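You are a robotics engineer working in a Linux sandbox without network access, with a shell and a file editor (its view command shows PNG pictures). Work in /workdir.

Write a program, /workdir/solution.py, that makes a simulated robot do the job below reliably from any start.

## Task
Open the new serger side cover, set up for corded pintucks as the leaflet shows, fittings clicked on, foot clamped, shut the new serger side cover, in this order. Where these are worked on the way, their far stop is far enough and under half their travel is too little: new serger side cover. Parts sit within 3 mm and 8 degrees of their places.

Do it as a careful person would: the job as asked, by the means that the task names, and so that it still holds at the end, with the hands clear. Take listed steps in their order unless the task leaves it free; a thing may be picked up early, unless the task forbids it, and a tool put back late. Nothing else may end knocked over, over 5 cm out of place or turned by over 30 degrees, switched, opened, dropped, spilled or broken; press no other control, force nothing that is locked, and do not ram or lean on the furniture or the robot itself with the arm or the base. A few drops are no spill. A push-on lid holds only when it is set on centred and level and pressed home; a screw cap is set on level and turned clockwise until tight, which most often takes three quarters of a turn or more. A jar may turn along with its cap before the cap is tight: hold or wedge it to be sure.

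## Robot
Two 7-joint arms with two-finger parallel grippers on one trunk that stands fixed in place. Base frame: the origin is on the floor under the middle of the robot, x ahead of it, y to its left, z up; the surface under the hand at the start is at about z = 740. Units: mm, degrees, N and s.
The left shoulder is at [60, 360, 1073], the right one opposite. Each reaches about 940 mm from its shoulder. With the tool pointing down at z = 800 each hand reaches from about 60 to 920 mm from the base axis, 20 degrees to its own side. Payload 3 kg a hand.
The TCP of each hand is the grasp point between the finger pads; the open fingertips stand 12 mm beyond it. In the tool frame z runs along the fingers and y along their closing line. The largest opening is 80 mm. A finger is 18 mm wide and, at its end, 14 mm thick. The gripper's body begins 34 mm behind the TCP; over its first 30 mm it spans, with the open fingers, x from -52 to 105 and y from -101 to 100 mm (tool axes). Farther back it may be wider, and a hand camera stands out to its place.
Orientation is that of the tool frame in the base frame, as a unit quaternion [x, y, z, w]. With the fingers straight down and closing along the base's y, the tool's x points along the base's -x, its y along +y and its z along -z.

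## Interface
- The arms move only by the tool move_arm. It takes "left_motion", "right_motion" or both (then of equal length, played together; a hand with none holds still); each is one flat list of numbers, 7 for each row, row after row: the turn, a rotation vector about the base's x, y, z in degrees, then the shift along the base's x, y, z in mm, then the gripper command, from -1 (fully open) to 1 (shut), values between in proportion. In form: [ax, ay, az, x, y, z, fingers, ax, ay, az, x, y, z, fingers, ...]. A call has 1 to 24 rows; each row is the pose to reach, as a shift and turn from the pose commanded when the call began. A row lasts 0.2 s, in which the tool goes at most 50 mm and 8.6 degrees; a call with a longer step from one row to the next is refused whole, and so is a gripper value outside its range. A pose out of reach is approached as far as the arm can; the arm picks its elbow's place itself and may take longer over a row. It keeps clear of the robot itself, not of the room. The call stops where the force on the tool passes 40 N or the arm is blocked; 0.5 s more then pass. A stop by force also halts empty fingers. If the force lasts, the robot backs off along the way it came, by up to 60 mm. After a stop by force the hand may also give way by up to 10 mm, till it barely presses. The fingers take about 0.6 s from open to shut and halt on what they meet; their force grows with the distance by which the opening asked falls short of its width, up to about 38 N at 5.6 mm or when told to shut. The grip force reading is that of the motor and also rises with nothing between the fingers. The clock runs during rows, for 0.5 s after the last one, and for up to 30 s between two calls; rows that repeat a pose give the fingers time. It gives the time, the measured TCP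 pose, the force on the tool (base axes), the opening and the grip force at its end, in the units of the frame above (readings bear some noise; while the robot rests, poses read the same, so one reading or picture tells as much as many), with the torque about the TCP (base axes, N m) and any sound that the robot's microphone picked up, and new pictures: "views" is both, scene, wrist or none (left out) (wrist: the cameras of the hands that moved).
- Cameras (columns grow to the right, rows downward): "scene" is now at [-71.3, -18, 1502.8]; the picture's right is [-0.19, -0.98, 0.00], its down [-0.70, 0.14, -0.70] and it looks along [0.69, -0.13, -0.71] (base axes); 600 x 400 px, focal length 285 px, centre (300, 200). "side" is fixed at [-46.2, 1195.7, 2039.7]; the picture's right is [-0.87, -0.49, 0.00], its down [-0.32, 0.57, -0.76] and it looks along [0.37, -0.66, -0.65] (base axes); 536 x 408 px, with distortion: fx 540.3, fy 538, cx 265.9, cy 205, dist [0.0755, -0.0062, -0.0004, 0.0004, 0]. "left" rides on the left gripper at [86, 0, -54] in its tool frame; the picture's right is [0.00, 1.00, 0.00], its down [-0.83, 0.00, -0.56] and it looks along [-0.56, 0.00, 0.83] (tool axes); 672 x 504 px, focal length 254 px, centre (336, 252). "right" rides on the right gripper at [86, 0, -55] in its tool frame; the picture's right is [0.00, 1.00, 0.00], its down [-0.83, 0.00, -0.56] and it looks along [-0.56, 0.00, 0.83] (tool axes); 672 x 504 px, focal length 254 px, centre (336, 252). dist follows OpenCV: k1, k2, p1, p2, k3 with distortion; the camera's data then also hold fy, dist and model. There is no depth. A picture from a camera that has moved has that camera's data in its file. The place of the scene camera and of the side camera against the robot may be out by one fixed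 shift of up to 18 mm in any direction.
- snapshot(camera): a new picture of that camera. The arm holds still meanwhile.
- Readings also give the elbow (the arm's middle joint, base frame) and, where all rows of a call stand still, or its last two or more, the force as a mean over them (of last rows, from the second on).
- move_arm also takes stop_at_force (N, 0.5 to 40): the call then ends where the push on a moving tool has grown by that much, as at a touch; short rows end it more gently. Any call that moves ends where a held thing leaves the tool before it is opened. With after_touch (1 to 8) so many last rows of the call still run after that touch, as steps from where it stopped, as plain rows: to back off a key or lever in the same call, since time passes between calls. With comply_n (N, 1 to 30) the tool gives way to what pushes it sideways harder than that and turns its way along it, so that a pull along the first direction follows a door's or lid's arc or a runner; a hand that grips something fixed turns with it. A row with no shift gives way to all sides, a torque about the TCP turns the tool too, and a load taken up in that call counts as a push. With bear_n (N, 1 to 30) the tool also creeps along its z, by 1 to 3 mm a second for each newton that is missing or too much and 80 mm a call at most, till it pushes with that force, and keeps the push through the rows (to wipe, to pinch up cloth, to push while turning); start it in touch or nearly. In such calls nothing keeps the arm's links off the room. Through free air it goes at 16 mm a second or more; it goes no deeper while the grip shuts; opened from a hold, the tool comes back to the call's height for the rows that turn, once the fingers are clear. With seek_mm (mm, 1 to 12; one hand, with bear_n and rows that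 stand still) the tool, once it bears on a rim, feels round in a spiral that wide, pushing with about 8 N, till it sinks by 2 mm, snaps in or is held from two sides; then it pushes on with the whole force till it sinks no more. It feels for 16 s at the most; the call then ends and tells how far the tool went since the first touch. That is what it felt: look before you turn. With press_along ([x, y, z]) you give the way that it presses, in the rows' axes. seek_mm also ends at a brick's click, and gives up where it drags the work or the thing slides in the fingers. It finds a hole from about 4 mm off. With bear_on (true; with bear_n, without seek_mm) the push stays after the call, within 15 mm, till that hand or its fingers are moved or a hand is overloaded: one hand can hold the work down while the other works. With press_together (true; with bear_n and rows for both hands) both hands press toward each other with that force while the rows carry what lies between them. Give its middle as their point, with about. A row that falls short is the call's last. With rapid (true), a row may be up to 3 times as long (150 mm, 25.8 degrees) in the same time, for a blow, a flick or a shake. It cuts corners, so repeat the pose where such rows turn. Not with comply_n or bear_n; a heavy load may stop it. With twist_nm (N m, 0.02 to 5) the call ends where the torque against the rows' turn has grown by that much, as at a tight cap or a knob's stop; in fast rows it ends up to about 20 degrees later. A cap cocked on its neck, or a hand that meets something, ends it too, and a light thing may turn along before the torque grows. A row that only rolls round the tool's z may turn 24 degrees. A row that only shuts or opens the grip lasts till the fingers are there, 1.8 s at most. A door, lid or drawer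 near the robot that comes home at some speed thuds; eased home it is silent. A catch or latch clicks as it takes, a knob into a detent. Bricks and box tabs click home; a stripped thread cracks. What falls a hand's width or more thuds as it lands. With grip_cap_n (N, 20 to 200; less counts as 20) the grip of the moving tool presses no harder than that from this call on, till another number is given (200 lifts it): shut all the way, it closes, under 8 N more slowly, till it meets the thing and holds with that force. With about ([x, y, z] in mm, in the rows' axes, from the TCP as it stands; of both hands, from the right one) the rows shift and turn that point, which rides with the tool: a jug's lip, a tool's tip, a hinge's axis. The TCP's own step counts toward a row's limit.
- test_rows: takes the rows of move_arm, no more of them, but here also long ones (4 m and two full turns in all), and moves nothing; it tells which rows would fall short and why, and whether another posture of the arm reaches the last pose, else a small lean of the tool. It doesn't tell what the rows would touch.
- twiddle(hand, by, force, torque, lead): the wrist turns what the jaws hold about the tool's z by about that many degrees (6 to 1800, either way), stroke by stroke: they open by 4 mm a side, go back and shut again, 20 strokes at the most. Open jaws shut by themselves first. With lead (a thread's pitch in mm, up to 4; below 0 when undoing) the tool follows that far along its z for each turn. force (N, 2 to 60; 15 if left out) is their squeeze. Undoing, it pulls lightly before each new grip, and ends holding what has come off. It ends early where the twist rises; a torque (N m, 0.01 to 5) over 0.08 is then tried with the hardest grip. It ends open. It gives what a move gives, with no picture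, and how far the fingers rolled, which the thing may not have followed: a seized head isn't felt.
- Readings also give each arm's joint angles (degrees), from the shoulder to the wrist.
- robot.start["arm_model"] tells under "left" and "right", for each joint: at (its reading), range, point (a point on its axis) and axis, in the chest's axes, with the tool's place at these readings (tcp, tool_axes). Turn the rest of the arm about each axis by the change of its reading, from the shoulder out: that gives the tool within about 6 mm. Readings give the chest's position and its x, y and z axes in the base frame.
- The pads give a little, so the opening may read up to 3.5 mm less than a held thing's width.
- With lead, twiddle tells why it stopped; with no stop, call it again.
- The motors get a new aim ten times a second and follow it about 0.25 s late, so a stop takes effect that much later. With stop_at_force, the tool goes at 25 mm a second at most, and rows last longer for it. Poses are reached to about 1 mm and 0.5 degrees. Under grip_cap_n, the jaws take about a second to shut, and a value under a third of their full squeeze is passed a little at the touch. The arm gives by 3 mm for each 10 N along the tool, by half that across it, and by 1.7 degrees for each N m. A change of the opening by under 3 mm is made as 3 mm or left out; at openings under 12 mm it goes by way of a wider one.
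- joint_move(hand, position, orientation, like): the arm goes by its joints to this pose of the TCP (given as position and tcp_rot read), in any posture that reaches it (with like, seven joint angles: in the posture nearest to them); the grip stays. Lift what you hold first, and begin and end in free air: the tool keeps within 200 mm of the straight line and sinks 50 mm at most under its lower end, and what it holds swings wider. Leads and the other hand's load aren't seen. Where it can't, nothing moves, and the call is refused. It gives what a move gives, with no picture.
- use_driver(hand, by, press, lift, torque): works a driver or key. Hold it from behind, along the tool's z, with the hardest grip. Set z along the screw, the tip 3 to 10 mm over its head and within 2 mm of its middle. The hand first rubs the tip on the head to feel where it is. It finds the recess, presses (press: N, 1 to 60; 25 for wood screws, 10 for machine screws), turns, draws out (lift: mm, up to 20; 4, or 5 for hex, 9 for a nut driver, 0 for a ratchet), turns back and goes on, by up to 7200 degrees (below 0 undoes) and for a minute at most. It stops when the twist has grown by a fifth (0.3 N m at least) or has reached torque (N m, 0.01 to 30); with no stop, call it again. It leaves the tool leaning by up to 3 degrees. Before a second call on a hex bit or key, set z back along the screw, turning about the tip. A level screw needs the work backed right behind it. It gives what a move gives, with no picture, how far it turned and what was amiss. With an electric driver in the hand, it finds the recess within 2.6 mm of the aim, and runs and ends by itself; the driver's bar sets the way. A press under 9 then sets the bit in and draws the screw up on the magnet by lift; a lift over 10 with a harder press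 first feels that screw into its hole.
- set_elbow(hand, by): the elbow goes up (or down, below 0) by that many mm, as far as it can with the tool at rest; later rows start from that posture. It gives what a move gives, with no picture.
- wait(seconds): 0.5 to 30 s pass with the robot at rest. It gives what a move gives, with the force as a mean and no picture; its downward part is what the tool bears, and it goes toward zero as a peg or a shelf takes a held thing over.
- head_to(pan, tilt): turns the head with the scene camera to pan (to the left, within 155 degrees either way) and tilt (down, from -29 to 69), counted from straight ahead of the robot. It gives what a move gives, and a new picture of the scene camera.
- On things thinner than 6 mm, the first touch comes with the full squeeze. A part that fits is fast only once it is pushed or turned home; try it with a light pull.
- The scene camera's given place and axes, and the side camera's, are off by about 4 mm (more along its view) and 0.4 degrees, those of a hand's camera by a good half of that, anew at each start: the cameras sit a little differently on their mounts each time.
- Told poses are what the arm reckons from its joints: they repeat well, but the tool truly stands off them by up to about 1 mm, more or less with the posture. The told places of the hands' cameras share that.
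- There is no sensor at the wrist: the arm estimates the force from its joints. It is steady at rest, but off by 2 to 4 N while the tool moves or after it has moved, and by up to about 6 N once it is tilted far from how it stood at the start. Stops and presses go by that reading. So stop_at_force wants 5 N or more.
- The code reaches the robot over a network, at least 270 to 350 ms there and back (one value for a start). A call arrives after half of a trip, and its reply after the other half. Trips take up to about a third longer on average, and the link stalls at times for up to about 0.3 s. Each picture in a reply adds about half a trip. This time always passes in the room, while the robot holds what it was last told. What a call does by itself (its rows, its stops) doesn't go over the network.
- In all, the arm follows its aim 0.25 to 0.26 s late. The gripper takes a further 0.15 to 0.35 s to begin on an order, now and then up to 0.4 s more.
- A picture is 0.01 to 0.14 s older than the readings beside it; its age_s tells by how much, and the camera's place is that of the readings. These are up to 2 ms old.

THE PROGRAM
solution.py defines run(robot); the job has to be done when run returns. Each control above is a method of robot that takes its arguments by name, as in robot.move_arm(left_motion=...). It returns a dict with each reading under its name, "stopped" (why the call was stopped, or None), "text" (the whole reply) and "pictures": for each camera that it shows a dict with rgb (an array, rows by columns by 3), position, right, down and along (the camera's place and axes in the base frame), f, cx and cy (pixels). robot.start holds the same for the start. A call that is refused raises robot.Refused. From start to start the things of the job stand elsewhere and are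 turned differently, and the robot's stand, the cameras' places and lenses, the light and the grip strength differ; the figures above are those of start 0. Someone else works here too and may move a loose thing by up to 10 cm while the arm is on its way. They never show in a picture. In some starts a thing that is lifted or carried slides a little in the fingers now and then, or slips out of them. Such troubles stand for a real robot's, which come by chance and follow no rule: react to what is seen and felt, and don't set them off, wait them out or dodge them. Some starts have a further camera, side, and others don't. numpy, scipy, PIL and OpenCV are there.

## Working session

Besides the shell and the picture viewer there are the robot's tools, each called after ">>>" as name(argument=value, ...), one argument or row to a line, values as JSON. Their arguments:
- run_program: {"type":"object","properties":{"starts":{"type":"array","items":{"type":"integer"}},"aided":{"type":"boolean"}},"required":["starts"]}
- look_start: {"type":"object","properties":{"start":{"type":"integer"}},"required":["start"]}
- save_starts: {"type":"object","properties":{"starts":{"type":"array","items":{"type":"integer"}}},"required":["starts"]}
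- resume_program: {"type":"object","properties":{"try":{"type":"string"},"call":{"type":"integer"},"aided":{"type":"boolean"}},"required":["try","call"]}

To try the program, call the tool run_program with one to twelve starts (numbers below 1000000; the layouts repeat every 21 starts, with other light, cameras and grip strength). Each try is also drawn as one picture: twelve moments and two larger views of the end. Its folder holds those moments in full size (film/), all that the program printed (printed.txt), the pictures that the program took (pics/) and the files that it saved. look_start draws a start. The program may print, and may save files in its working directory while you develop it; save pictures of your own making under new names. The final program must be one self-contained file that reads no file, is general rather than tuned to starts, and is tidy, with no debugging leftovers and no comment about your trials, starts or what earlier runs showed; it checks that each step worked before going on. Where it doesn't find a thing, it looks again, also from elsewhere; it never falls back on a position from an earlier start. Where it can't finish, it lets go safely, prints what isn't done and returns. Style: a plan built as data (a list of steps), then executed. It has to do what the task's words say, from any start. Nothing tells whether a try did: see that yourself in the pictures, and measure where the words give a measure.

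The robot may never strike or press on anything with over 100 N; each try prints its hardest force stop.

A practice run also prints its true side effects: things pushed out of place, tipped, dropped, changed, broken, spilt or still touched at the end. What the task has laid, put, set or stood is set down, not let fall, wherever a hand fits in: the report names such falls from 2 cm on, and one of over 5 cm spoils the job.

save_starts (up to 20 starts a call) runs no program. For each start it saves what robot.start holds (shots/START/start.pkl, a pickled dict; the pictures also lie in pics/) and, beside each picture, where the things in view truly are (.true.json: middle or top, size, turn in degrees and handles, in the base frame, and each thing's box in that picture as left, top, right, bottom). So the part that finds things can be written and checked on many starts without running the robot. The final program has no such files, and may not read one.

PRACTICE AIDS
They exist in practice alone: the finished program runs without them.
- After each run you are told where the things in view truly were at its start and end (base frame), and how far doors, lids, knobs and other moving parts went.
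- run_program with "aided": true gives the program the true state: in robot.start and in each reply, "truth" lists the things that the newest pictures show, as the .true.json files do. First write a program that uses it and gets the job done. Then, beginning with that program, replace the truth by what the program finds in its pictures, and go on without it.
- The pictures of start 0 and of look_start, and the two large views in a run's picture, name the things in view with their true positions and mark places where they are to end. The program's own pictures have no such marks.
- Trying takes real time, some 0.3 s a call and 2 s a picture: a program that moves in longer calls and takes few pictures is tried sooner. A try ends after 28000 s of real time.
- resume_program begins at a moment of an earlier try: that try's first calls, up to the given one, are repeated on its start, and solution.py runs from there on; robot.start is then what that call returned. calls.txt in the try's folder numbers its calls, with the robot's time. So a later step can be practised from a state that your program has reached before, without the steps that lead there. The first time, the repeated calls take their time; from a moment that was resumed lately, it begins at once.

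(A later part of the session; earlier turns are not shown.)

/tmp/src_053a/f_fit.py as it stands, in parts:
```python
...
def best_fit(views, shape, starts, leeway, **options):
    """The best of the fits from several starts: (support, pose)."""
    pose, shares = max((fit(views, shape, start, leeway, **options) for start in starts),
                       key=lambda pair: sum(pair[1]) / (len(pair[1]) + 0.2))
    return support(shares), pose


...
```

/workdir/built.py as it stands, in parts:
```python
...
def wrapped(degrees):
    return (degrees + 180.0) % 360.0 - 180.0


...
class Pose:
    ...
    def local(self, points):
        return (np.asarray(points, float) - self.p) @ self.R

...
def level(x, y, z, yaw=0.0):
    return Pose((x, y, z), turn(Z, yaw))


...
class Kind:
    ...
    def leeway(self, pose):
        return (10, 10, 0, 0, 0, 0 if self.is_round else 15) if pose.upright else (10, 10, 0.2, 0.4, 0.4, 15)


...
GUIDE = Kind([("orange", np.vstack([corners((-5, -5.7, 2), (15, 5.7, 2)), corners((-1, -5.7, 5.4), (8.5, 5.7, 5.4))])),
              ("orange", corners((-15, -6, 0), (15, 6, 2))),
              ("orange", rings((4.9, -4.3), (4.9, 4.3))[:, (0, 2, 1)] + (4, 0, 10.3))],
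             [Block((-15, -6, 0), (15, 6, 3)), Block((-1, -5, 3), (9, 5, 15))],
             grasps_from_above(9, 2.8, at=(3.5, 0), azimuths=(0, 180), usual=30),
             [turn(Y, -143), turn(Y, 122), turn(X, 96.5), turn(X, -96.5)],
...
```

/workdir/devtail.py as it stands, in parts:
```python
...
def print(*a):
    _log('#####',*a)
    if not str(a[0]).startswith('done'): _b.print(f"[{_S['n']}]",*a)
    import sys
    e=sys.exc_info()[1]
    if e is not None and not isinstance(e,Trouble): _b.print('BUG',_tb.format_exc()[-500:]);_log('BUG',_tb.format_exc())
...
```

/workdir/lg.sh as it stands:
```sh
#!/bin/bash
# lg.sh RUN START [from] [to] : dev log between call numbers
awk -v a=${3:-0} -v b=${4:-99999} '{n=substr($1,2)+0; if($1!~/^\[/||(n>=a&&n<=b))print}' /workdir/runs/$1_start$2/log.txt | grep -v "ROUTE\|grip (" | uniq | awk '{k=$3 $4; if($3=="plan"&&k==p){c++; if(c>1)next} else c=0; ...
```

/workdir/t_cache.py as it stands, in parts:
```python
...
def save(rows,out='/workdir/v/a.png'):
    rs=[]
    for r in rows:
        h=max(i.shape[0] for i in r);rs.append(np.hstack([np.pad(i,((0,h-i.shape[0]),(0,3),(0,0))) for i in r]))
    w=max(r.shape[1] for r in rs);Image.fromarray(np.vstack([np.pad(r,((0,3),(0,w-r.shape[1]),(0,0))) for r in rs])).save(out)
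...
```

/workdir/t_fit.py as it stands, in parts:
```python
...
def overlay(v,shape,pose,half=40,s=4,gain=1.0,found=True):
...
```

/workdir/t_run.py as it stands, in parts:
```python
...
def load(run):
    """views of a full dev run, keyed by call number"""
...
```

```bash
cd /workdir; export OMP_NUM_THREADS=1; cat src/f_fit.py; cat > e_tmp.py <<'E'
from t_run import *
from PIL import Image
rig,V,F,s=load('053_start118')
rows=[]
for n,p in ((230,(-83.9,51.7,740,-147.6)),(235,(-83.9,51.7,740,-147.6)),(249,(-83.9,51.7,740,-147.6)),(263,(-59.1,239.4,740,125.4)),(269,(-59.1,239.4,740,125.4)),(271,(-59.1,239.4,740,125.4)),(288,(-115,-119,855,-42)),(362,(-115,-119,855,-42))):
    ims=[]
    for fl in (0,180):
        P=F@level(*p[:3],p[3]+fl)
        sc,Q=best_fit([V[n]],GUIDE.shape,[P],GUIDE.leeway(P),reaches=(12,6,3,2,2))
        print(n,fl,round(sc,2),F.local(Q.p).round(1),round(wrapped(Q.yaw-F.yaw)),[ (t['yaw']-20,t['tilt']) for t in V[n].truth if 'guide' in t['name']])
        ims.append(overlay(V[n],GUIDE.shape,Q,half=40,s=2))
    rows.append(np.vstack(ims))
Image.fromarray(np.hstack(rows)).save('v/a.png')
E
python e_tmp.py
```

```text
# ---------------------------------------------------------------- fitting shapes to pictures

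def depth_in(polygon, pixels):
    """How far inside a convex outline the pixels lie."""
    along = unit(np.roll(polygon, -1, 0) - polygon)
    return ((pixels[:, None] - polygon) * (along[:, ::-1] * (-1, 1))).sum(-1).min(1)


class Shape:
    """How a thing looks: convex pieces (colour, corners), the upper ones last, and straight edges.

    The colour "any" stands for an outline of either contrast; a piece without a colour only hides others.
    """

    def __init__(self, pieces=(), edges=()):
        self.pieces = [(colour, np.array(points, float)) for colour, points in pieces]
        self.edges = np.array(edges, float).reshape(-1, 2, 3)
        self.corners = np.vstack([points for _, points in self.pieces] or [self.edges[:, 0]])
        self.middle = (self.corners.min(0) + self.corners.max(0)) / 2
        self.tints = [(colour, points) for colour, points in self.pieces if colour not in (None, "any")]

    def outline(self, view, pose):
        """For each piece: its colour, points on the outline, and the way out in the picture."""
        hulls = []
        eye = pose.local(view.pose.p)
        for colour, points in self.pieces if eye[2] > self.middle[2] else self.pieces[::-1]:
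            pixels = view.project(pose.at(points))
            if pixels.min() < -5e3:
                return
            order = cv2.convexHull(np.float32(pixels), returnPoints=False)[:, 0]
            edge_on = np.ptp(points[:, 2]) == 0 and unit(eye - points[0])[2] < 0.2
            if len(order) > 2 and not edge_on:
                hulls.append((colour, points[order], pixels[order]))
        for k, (colour, points, _) in enumerate(hulls):
            if colour:
                spots, normals = self.along(view, pose, points, np.roll(points, -1, 0))
                pixels, free = view.project(pose.at(spots)), np.ones(len(spots), bool)
                for j, (other, _, polygon) in enumerate(hulls):
                    if j > k or j < k and other == colour:
                        free &= depth_in(polygon, pixels + normals) < -0.3
                yield colour, spots[free], normals[free]
        if len(self.edges):
            yield ("any", *self.along(view, pose, self.edges[:, 0], self.edges[:, 1]))

    @staticmethod
    def along(view, pose, a, b):
        """Evenly spaced points on the lines from a to b, with the lines' normals in the picture."""
        runs = view.project(pose.at(b)) - view.project(pose.at(a))
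        lengths = np.linalg.norm(runs, axis=1)
        lengths[lengths > 2000] = 0
        ends = np.cumsum(lengths)
        count = int(np.clip(ends[-1] / 2, 12, 240)) if ends[-1] > 6 else 0
        at = (np.arange(count) + 0.5) / max(count, 1) * ends[-1]
        line = np.searchsorted(ends, at)
        share = 1 - (ends[line] - at) / lengths[line]
        return a[line] + (b - a)[line] * share[:, None], unit(runs[line])[:, ::-1] * (1, -1)


def edges_near(view, colour, pixels, normals, reach):
    """How far along each normal the edge of a colour lies, and whether there is a clear one."""
    steps = np.arange(-reach - 2, reach + 2.1, 0.5)
    rgb = view.colours(pixels[:, None] + normals[:, None] * steps[:, None])
    if colour == "any":
        amount = rgb.mean(-1)
        drop = np.abs(amount[:, :-4] - amount[:, 4:]) / (amount.mean(1, keepdims=True) + 0.03)
    else:
        amount = strength(rgb, colour)
        drop = amount[:, :-4] - amount[:, 4:]
    steps, each = steps[2:-2], np.arange(len(pixels))
    peaks = np.where(drop >= ndimage.maximum_filter1d(drop, 3, axis=1), drop, 0)
    best = 2 + np.argmax((np.minimum(peaks, 0.3 + 0.3 * peaks) * (1 - 0.4 * (steps / reach) ** 2))[:, 2:-2], 1)
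    window = np.stack([drop[each, best + k] for k in range(-2, 3)], 1)
    weights = np.maximum(window - 0.6 * window[:, 2:3], 1e-6)
    clear = peaks[each, best] > 0.09
    if colour != "any":
        clear &= looks(rgb[each, best - 1], colour, 1.5)
    return steps[best] + weights @ np.arange(-1, 1.1, 0.5) / weights.sum(1), clear


def fit(views, shape, pose, leeway, axes=np.eye(3), reaches=(6, 3, 2, 1.5)):
    """Moves a shape onto its outline in the views.

    The leeway says how far it may shift along, and turn about, each of the axes. Returns the pose
    and, for each view that should show it, the share of the outline that was found.
    """
    leeway, start, x = vec(*leeway), pose, np.zeros(6)

    def moved(by):
        return Pose(start.p + axes @ (by * leeway)[:3], from_vector(axes @ (by * leeway)[3:]) @ start.R)
    for reach in reaches:
        pose, nudged = moved(x), [moved(x + 1e-3 * e) for e in np.eye(6)]
        slopes, offsets, shares = [np.empty((0, 6))], [np.empty(0)], []
        for view in views:
            found = shown = whole = 0
            for colour, spots, normals in shape.outline(view, pose):
                pixels = view.project(pose.at(spots))
                seen = view.shows(pixels + 2 * normals) & view.shows(pixels - 2 * normals)
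                whole += len(seen)
                if seen.any():
                    spots, normals, pixels = spots[seen], normals[seen], pixels[seen]
                    zoom = max(1.0, 0.55 * view.focal / view.pose.local(pose.at(spots))[:, 2].mean())
                    offset, clear = edges_near(view, colour, pixels, normals, reach * zoom)
                    slope = np.stack([((view.project(p.at(spots)) - pixels) * normals).sum(1) for p in nudged], 1)
                    slopes.append(slope[clear] * 1e3)
                    offsets.append(offset[clear])
                    found, shown = found + (clear & (np.abs(offset) < 1.2 * zoom)).sum(), shown + len(clear)
            if shown > 0.3 * whole:
                shares.append(found / shown)
        slope, offset, step = np.vstack(slopes), np.concatenate(offsets), np.zeros(6)
        for scale in (reach, reach / 2, reach / 4, reach / 4):
            weighted = slope.T / (1 + ((offset - slope @ step) / scale) ** 2)
            step = np.linalg.solve(weighted @ slope + np.eye(6), weighted @ offset - x)
        x = x + step
    return moved(x), shares


def support(shares):
    """One figure for how well a fit held: other things may hide the shape in half of the views."""
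    return float(np.mean(sorted(shares)[len(shares) // 2:])) if shares else 0.0


def best_fit(views, shape, starts, leeway, **options):
    """The best of the fits from several starts: (support, pose)."""
    pose, shares = max((fit(views, shape, start, leeway, **options) for start in starts),
                       key=lambda pair: sum(pair[1]) / (len(pair[1]) + 0.2))
    return support(shares), pose


def end_of_rod(view, top, end):
    """The pixel where a plain rod ends, going down it from a point toward and past the point where it should end."""
    a, b = view.project([top, end])
    line = a + np.arange(0, np.linalg.norm(b - a) + 40, 0.5)[:, None] * unit(b - a)
    line = line[view.shows(line)]
    strip = view.colours(line[:, None] + np.outer(np.arange(-2, 3), unit(b - a)[::-1] * (1, -1)))
    change = np.abs(strip[6:] - strip[:-6]).mean((1, 2))
    marked = np.flatnonzero(change > max(0.04, 3 * np.median(change[:60]))) if len(change) > 60 else []
    return line[3 + marked[0] + np.argmax(change[marked[0]:][:7])] if len(marked) else None


def agreement(views, colour, points, places):
    """How well the views show a colour on a piece, and others round it, with the piece at each of the places."""
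    middle, radius = points.mean(0), np.linalg.norm((points - points.mean(0))[:, :2], axis=1).max()
    inner = middle + 0.6 * (points[::len(points) // 8 + 1] - middle)
    outer = rings((1.2 * radius + 4, points[:, 2].min()), count=6) + middle * (1, 1, 0)
    total, weights = np.zeros(len(places)), np.full(len(places), 0.25 * len(views))
    for view in views:
        seen = np.flatnonzero(view.shows(view.project(places + middle)))
        inside, outside = (view.tinted(colour, places[seen, None] + probes).mean(1) for probes in (inner, outer))
        total[seen] += inside - outside
        weights[seen] += 1
    return total / weights


def likely(views, shape, attitudes, places, count):
    """For those of the places where a shape's colours, or something new, show best: the likeliest poses there."""
    compared = [view for view in views if "new" in view.masks]
    signs = [(compared, "new", points) for colour, points in shape.pieces[:2] if colour and compared]
    signs += [(views, colour, points) for colour, points in shape.tints]
    anchor = signs[0][2].mean(0)
    attitudes = [attitude.shifted(-attitude.at(anchor) * (1, 1, 0)) for attitude in attitudes]
    heights = attitudes[0].at(shape.corners)[:, 2]
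    probes = places[:, None] + np.outer(np.linspace(heights.min(), heights.max(), 4), Z)
    hints = sum(view.tinted(colour, probes).any(1) * 1 for some, colour, _ in signs for view in some)
    places = places[hints > (len(views) > 3)]
    scores = np.mean([[agreement(some, colour, attitude.at(points), places) for attitude in attitudes]
                      for some, colour, points in signs], 0)
    groups, size = [], np.clip(np.ptp(shape.corners, axis=0).max() / 2, 22, 40)
    while len(groups) < count and scores.max(initial=0) > 0.04:
        near = np.linalg.norm(places - places[np.argmax(scores.max(0))], axis=1) < size
        tops = scores[:, near].max(1)
        groups.append([attitudes[k].shifted(np.average(places[near], 0, np.maximum(scores[k, near] - 0.6 * tops[k], 0)))
                       for k in np.argsort(-tops)[:12] if tops[k] > 0.3 * tops.max()])
        scores[:, near] = 0
    return groups


def unhidden(eye, point, solids, margin=0.0):
    return distances(solids, np.linspace(eye, point, 40)[:-1]).min() > margin


def in_sight(view, point, solids, margin=0.0):
    """Whether a point is in the picture, with none of the solids before it."""
    return view.shows(view.project(point)) and unhidden(view.pose.p, point, solids, margin)


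def search(views, shape, groups, leeway, solids):
    """The best fit of a shape from each group of poses: (support, pose), the best first."""
    found = []
    for poses in groups:
        middle = poses[0].at(shape.middle)
        near = sorted((view for view in views if in_sight(view, middle + 10 * Z, solids)),
                      key=lambda view: np.linalg.norm(view.pose.p - middle))[:6]
        found.append(best_fit(near, shape, poses, leeway, reaches=(8, 5, 3, 2, 1.5)))
        if len(poses) > 1 and any(np.linalg.norm(view.pose.p - middle) < 250 for view in near):
            pivot = shape.tints[0][1].mean(0)
            poses = [spun(pose, yaw, pose.at(pivot)) for pose in poses for yaw in (-10, 0, 10)]
            found.append(best_fit(near, shape, poses, leeway, reaches=(3, 2, 1.5, 1.5)))
    return sorted(found, key=lambda pair: -pair[0])
230 0 0.46 [-83.1  49.6 740. ] -150 [(33.0, 0)]
230 180 0.67 [-83.5  50.3 740. ] 31 [(33.0, 0)]
235 0 0.87 [-83.8  51.8 740. ] -147 [(33.0, 0)]
235 180 0.8 [-83.7  51.8 740. ] 33 [(33.0, 0)]
249 0 0.74 [-83.6  52.3 740. ] -147 [(33.0, 0)]
249 180 0.65 [-83.5  52.3 740. ] 33 [(33.0, 0)]
263 0 1.0 [-59.1 239.4 740. ] 125 [(-54.0, 0)]
263 180 1.0 [-59.1 239.3 740. ] -55 [(-54.0, 0)]
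269 0 0.95 [-59.2 239.9 740. ] 126 [(-54.0, 0)]
269 180 1.0 [-59.2 239.9 740. ] -54 [(-54.0, 0)]
271 0 0.82 [-59.6 240.5 740. ] 126 [(-54.0, 0)]
271 180 0.98 [-59.6 240.4 740. ] -54 [(-54.0, 0)]
288 0 0.82 [-115. -119.  855.] -42 [(138.0, 0)]
288 180 1.0 [-115.1 -118.9  855. ] 138 [(138.0, 0)]
362 0 0.79 [-114.4 -120.3  855. ] -41 [(138.0, 0)]
362 180 0.99 [-114.7 -120.2  855. ] 139 [(138.0, 0)]
```

View /workdir/v/a.png

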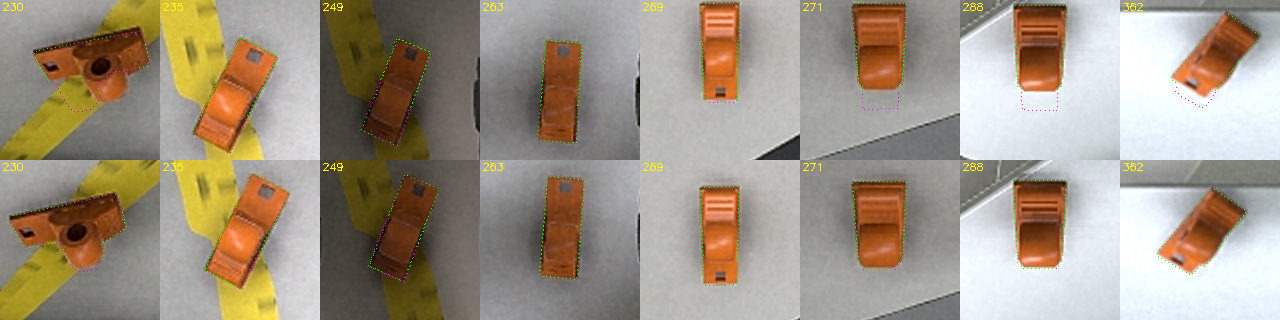

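```bash
cd /workdir; for s in 126 121; do echo == $s; N=400 W=200 ./lg.sh 053 $s 180 420 | grep -v "measure search\|plan \|look \|carried\|candidates\|touch short\|plate" | head -44; done
```

```text
== 126
[225 t499]   measure spot guide True [-96.7, 43.5, 740.0] yaw -5.2 lean 0 by [1.5, 0.6, 0.0] [0.49, 0.82]
[237 t523]   measure spot guide True [-96.7, 43.4, 740.0] yaw -5.0 lean 0 by [0.0, -0.1, 0.0] [0.58, 0.92]
[237 t523]   move guide left tilt -50 -50 az -180 -75 room 6 6 [0.0, 0.0, 45.0] table [-80.0, 220.0, 740.0] yaw 100.0 lean 0 offset 0.0 [0.0, 0.0, 0.0] 0s
[243 t534]   measure approach guide True [-97.3, 43.9, 740.0] yaw -4.8 lean 0 by [-0.7, 0.2, 0.0] [0.93]
[243 t534]   measure approach guide True [-97.3, 43.9, 740.0] yaw -4.8 lean 0 by [-0.0, 0.1, 0.0] [0.92, 0.95]
[247 t541]   HOLD guide 10.6
[250 t548]   REFUSED what was gripped has slipped out of the fingers [393.0, 160.0, 814.0] [44.0, 12.0, 0.0, 155.0, -103.0, 47.0, -13.0] [401.0, 228.0, 796.0] [35.0, 19.0, 3.0, 147.0, -64.0, 56.0, -11
[250 t548] ##### trouble: lay the guide ready on the bed: what was gripped has slipped out of the fingers
[289 t647]   find guide True [-56.7, 134.2, 746.4] yaw -107.5 lean 96 6.6s
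[297 t670]   find guide True [-56.8, 134.3, 746.4] yaw -107.1 lean 96 6.7s
[297 t670]   move guide left tilt 16 -80 az 3 -135 room 12 9 [0.0, 0.0, 45.0] bed [-102.0, -156.0, 855.0] yaw 114.9 lean 0 offset 0.0 [0.0, 0.0, 0.0] 0s
[306 t695]   measure approach guide True [-55.9, 134.5, 746.4] yaw -105.4 lean 96 by [0.8, 0.5, -0.0] [0.66]
[306 t695]   measure approach guide True [-55.8, 134.4, 746.3] yaw -105.7 lean 96 by [0.1, -0.1, -0.1] [0.79, 0.63]
[309 t701]   call move_arm left [-58.0, 135.3, 754.5] F [-1.6, -2.3, 3.0] gap 40.6 [] stopped in row 11 (left hand): the force 
[310 t703]   HOLD guide 29.4
[318 t718]   call move_arm left [-110.0, -160.0, 866.2] F [-3.6, -4.8, 2.8] gap 29.4 [] stopped in row 11 (left hand): the force 
[318 t718]   set_down height 0.4
[321 t723]   measure follow_up guide True [-103.6, -154.8, 855.0] yaw 127.4 lean 0 by [-2.0, 0.6, 0.0] [0.95]
[321 t723]   move guide right tilt -30 -30 az 165 30 room 9 12 [0.0, 0.0, 12.0] table [-80.0, 220.0, 740.0] yaw -7.6 lean 0 offset 0.0 [0.0, 0.0, 0.0] 3s
[331 t744]   measure approach guide True [-103.9, -154.6, 855.0] yaw 126.5 lean 0 by [-0.3, 0.1, 0.0] [1.0]
[331 t744]   measure approach guide True [-103.9, -154.6, 855.0] yaw 126.4 lean 0 by [0.0, -0.0, 0.0] [0.97, 1.0]
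[335 t752]   HOLD guide 10.9
[340 t762]   REFUSED what was gripped has slipped out of the fingers [393.0, 218.0, 882.0] [54.0, 46.0, 7.0, 76.0, -3.0, 79.0, 7.0] [368.0, 250.0, 779.0] [55.0, 66.0, 7.0, 55.0, 8.0, 85.0, 27.0]
[340 t762] ##### trouble: lay the guide ready on the bed: what was gripped has slipped out of the fingers
[382 t866]   find guide True [-83.5, 204.9, 746.3] yaw -32.0 lean 96 6.4s
[391 t891]   find guide True [-83.5, 205.1, 746.3] yaw -31.8 lean 96 5.8s
[391 t891]   move guide left tilt 6 -90 az -102 -150 room 12 9 [0.0, 0.0, 45.0] bed [-102.0, -156.0, 855.0] yaw -80.1 lean 0 offset 0.0 [0.0, 0.0, 0.0] 1s
[398 t911]   measure approach guide True [-83.8, 204.6, 746.3] yaw -32.1 lean 97 by [-0.0, -0.6, -0.1] [0.86]
[398 t911]   measure approach guide True [-83.8, 204.5, 746.2] yaw -31.9 lean 97 by [-0.1, -0.1, -0.1] [0.84, 0.85]
[401 t917]   call move_arm left [-82.7, 205.4, 753.3] F [-2.0, -0.6, 0.3] gap 41.0 [] stopped in row 11 (left hand): the force on the tool passed its limit at 40 N (the readings are from after the sto
[402 t918]   HOLD guide 29.4
[410 t936]   call move_arm left [-109.5, -157.4, 864.8] F [-4.3, -3.3, 1.7] gap 29.4 [] stopped in row 10 (left hand): the force 
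[411 t938]   call move_arm left [-109.5, -157.3, 864.7] F [-5.2, -3.4, 2.0] gap 29.4 [] stopped in row 4 (left hand): the force  
[411 t938]   set_down height 1.5
[414 t943]   measure follow_up guide True [-105.6, -158.9, 855.0] yaw -78.3 lean 0 by [-2.4, -4.0, 0.0] [0.76]
[414 t943]   move guide right tilt 10 10 az 15 60 room 12 12 [0.0, 0.0, 12.0] table [-80.0, 220.0, 740.0] yaw -33.3 lean 0 offset 0.0 [0.0, 0.0, 0.0] 1s
== 121
[182 t411]   measure spot guide True [115.1, 80.8, 756.0] yaw -132.0 lean 0 by [0.5, 0.2, 0.0] [1.0, 0.84]
[182 t411]   move guide left tilt 30 30 az -112 -22 room 12 11 [0.0, 0.0, 45.0] bed [-116.0, -118.0, 855.0] yaw -42.0 lean 0 offset 0.0 [0.0, 0.0, 0.0] 0s
[187 t419]   measure approach guide True [115.0, 80.0, 756.0] yaw -131.7 lean 0 by [0.1, -0.8, 0.0] [0.97]
[187 t419]   measure approach guide True [115.2, 80.4, 756.0] yaw -131.8 lean 0 by [0.1, 0.4, 0.0] [1.0, 0.93]
[191 t427]   HOLD guide 8.8
[196 t437] DROPPED guide [-60.8, 52.7, 879.6]
[197 t439]   call move_arm left [-60.9, 52.8, 879.6] F [0.9, -0.1, -1.4] gap 50.2 ['heard: thud']  
[199 t442] ##### trouble: lay the guide ready on the bed: let go
[247 t574]   find guide True [-23.9, 24.4, 751.0] yaw 146.9 lean 143 6.5s
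[262 t609]   find guide True [-23.8, 24.5, 750.9] yaw 147.1 lean 143 7.4s
[262 t609]   move guide left tilt 30 30 az -60 -60 room 5 5 [-22.0, 39.0, 4.0] table [-56.2, 237.5, 751.0] yaw 147.1 lean 143 offset 0.0 [0.0, 0.0, 0.0] 2s
[272 t638]   measure approach guide True [-23.7, 24.3, 750.9] yaw 145.4 lean 143 by [0.2, -0.1, -0.1] [0.77]
[272 t638]   measure approach guide True [-23.8, 24.5, 750.8] yaw 144.5 lean 143 by [-0.1, 0.2, -0.0] [0.91, 0.8]
[276 t645]   HOLD guide 16.6
[277 t646]   call move_arm left [-28.6, 36.8, 757.3] F [1.2, -1.1, -0.5] gap 11.0 [] stopped in row 2 (left hand): the force on the tool passed its limit at 40 N (the readings are from after the stop)
[277 t646] ##### trouble: lay the guide ready on the bed: the left hand was stopped: stopped in row 2 (left hand): the force on the tool passed its limit at 40 N (the readings are from after the stop)
[284 t660]   call move_arm left [-61.0, 249.4, 757.1] F [0.7, 1.5, -0.4] gap 11.0 [] stopped in row 10 (left hand): the force 
[284 t660]   set_down height 0.2
[287 t665]   measure follow_up guide True [-57.9, 233.0, 750.9] yaw 100.0 lean 143 by [0.0, -4.6, -0.1] [0.84]
[299 t695]   find guide True [-59.0, 232.9, 750.8] yaw 96.9 lean 143 6.2s
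[299 t695]   move guide left tilt -43 90 az 117 15 room 12 8 [0.0, 0.0, 45.0] bed [-102.0, -156.0, 855.0] yaw 174.8 lean 0 offset 2.4 [-0.0, -10.0, -0.0] 0s
[309 t732]   measure approach guide True [-59.1, 233.5, 750.8] yaw 96.8 lean 143 by [-0.3, 0.5, 0.0] [1.0]
[309 t732]   measure approach guide True [-59.0, 233.5, 750.9] yaw 96.6 lean 143 by [0.1, 0.0, 0.0] [1.0, 1.0]
[312 t737]   JOINTS left 11 [-94.0, 49.0, 46.0, 155.0, -149.0, -10.0, -148.0] -> [-91.0, 59.0, 37.0, 151.0, -144.0, -5.0, -162.0] model [-90.0, 59.0, 39.0, 149.0, -153.0, -5.0, -151.0]
[313 t739]   HOLD guide 11.2
[315 t746]   REFUSED what was gripped has slipped out of the fingers [464.0, 393.0, 804.0] [-89.0, 44.0, 61.0, 148.0, -158.0, 17.0, -93.0] [580.0, 348.0, 921.0] [-51.0, 9.0, 50.0, 141.0, -84.0, 22.0, 
[315 t746] ##### trouble: lay the guide ready on the bed: what was gripped has slipped out of the fingers
[356 t849]   find guide True [69.7, 332.2, 746.3] yaw -141.0 lean 97 6.8s
[364 t871]   find guide True [69.8, 332.0, 746.1] yaw -140.9 lean 97 5.5s
[364 t871]   move guide left tilt 7 -90 az -211 -150 room 12 9 [0.0, 0.0, 45.0] bed [-102.0, -156.0, 855.0] yaw -80.2 lean 0 offset 0.0 [0.0, 0.0, 0.0] 0s
[370 t888]   measure approach guide True [69.1, 332.3, 746.1] yaw -140.6 lean 97 by [-0.7, -0.0, -0.0] [0.88]
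[370 t888]   measure approach guide True [69.1, 332.4, 746.0] yaw -140.6 lean 97 by [-0.1, 0.1, -0.0] [0.88, 0.87]
[374 t896]   HOLD guide 29.2
[378 t903]   REFUSED joint_move was refused: it found no way there; nothing moved [319.0, 284.0, 926.0] [-52.0, 48.0, 90.0, 146.0, -53.0, 116.0, -112.0] [316.0, 219.0, 943.0] [-18.0, -10.0, 69.0, 150.
[379 t903]   REFUSED joint_move was refused: it found no way there; nothing moved [319.0, 284.0, 926.0] [-52.0, 48.0, 90.0, 146.0, -53.0, 116.0, -112.0] [305.0, 239.0, 927.0] [-24.0, 2.0, 74.0, 149.0,
[386 t918]   call move_arm left [-109.1, -157.6, 865.0] F [2.9, -3.1, -3.4] gap 29.2 [] stopped in row 9 (left hand): the force  
[387 t919]   call move_arm left [-109.1, -157.6, 864.8] F [3.1, -3.0, -3.9] gap 29.2 [] stopped in row 4 (left hand): the force  
[387 t919]   set_down height 1.8
[390 t924]   measure follow_up guide True [-101.8, -158.0, 855.0] yaw -81.2 lean 0 by [0.9, -1.8, 0.0] [0.94]
[390 t924]   move guide right tilt 10 10 az 0 60 room 12 12 [0.0, 0.0, 12.0] table [-60.0, 240.0, 740.0] yaw -21.2 lean 0 offset 0.0 [0.0, 0.0, 0.0] 1s
[399 t942]   measure approach guide True [-100.3, -158.6, 855.0] yaw -79.8 lean 0 by [1.6, -0.1, 0.0] [0.8]
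[399 t942]   measure approach guide True [-100.6, -158.5, 855.0] yaw -78.7 lean 0 by [-0.4, 0.0, 0.0] [0.73, 0.75]
[403 t949]   HOLD guide 10.8
[410 t963]   call move_arm right [-60.7, 239.6, 753.5] F [0.0, 0.9, 0.8] gap 10.6 [] stopped in row 11 (right hand): the forc 
```

```bash
cd /workdir; cat ed.py; grep -n "\.floor" src/*.py; cat src/e_eye.py | head -70
```

```text
def sub(f,a,b):
    f='/workdir/'+(f if f.endswith('.py') else [x for x in __import__('glob').glob('/workdir/src/'+f+'*')][0][9:])
    s=open(f).read();assert s.count(a)==1,(f,s.count(a),a);open(f,'w').write(s.replace(a,b))
def between(f,a,b,new):
    """replace from the start of a up to (not including) b"""
    f='/workdir/'+(f if f.endswith('.py') else [x for x in __import__('glob').glob('/workdir/src/'+f+'*')][0][9:])
    s=open(f).read();assert s.count(a)==1,(f,s.count(a),a);i=s.index(a);j=s.index(b,i+1) if b else len(s);open(f,'w').write(s[:i]+new+s[j:])
src/h_bench.py:64:        self.floor = {"bed": BED, "deck": DECK}.get(ground[0], TABLE) - 0.5
src/i_stance.py:28:                if (dip := grasp.dip(pose, spot.floor)) < 13]
src/i_stance.py:53:        up, drop = spot.poses[0].R[2], grasp.dip(spot.poses[0] @ spot.offset, spot.floor)
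src/j_work.py:316:        below = vec(*part.seen[:2], min(part.seen[2], self.bench.floor_at(part.seen) + 10))


# ---------------------------------------------------------------- seeing

COLOURS = {"red": (0.70, 0.25, 0.26), "orange": (0.52, 0.25, 0.09), "yellow": (0.56, 0.45, 0.11),
           "blue": (0.15, 0.30, 0.43), "purple": (0.17, 0.08, 0.25), "wood": (0.80, 0.63, 0.47)}
DARKEST = {"grey": 0.54, "black": 0.25}


class View:
    """A picture from a hand's camera."""

    def __init__(self, hand, picture):
        axes = np.array([picture[name] for name in ("right", "down", "along")], float).T
        self.hand, self.told = hand, Pose(hand.pose.at(HAND_CAMERA.p), Rotation.from_matrix(axes).as_matrix())
        self.pose, self.tool, self.gap = self.told @ hand.correction, hand.pose, hand.gap
        self.focal, self.centre = picture["f"], vec(picture["cx"], picture["cy"]) - 0.5
        self.raw = np.asarray(picture["rgb"], np.uint8)
        self.clear = self.uncovered(hand.gap)
        shown = self.raw[self.clear][::7].astype(np.float32)
        sums = shown.sum(1)
        self.white = np.median(shown[sums >= np.percentile(sums, 75)], axis=0)
        self.masks = {}

    def uncovered(self, gap):
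        """Where the hand's own fingers and body don't hide the room."""
        mask = np.ones(self.raw.shape[:2], np.uint8)
        pieces = [corners((-20, -40, -40), (21, 40, -33))]
        for side in (1, -1):
            pad = corners((-10, -1, -7), (10, 15, 13))
            shank = np.vstack([corners((-11, 4, -7), (11, 15, -5)), corners((-12, 10, -36), (12, 29, -30))])
            pieces += [(piece + (0, gap / 2, 0)) * (1, side, 1) for piece in (pad, shank)]
        for piece in pieces:
            local = HAND_CAMERA.local(piece)
            pixels = local[:, :2] / local[:, 2:] * self.focal + self.centre
            cv2.fillConvexPoly(mask, cv2.convexHull(pixels.round().astype(np.int32)), 0)
        mask[int(self.centre[1] + 0.8 * self.focal):] = 0
        return cv2.erode(mask, np.ones((5, 5), np.uint8), borderValue=0) > 0

    def project(self, points):
        """The pixels of points; those behind the camera fall far outside the picture."""
        local = self.pose.local(points)
        depth = local[..., 2:]
        return np.where(depth > 10, local[..., :2] / np.maximum(depth, 10) * self.focal + self.centre, -1e4)

    def rays(self, pixels):
        flat = (np.asarray(pixels, float) - self.centre) / self.focal
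        return unit(np.concatenate([flat, np.ones_like(flat[..., :1])], -1) @ self.pose.R.T)

    def at_height(self, pixels, z):
        rays = self.rays(pixels)
        return self.pose.p + rays * (z - self.pose.p[2]) / np.minimum(rays[..., 2:], -1e-3)

    def shows(self, pixels, mask=None):
        """Whether the pixels lie in the uncovered part of the picture, or in a mask."""
        rows, columns = self.clear.shape
        column, row = np.moveaxis(np.clip(pixels + 0.5, 0, (columns - 1, rows - 1)).astype(int), -1, 0)
        return (self.clear if mask is None else mask)[row, column]

    def covered_by(self, solids):
        mask = np.zeros(self.clear.shape, np.uint8)
        for pixels in (self.project(solid.corners()) for solid in solids):
            if pixels.min() > -5e3:
                cv2.fillConvexPoly(mask, cv2.convexHull(np.int32(pixels)), 1)
        return mask > 0

    def tinted(self, colour, points):
        """Whether the picture has a colour where these points would be."""
        if colour not in self.masks:
            self.masks[colour] = looks(self.raw / self.white, colour) & self.clear
```

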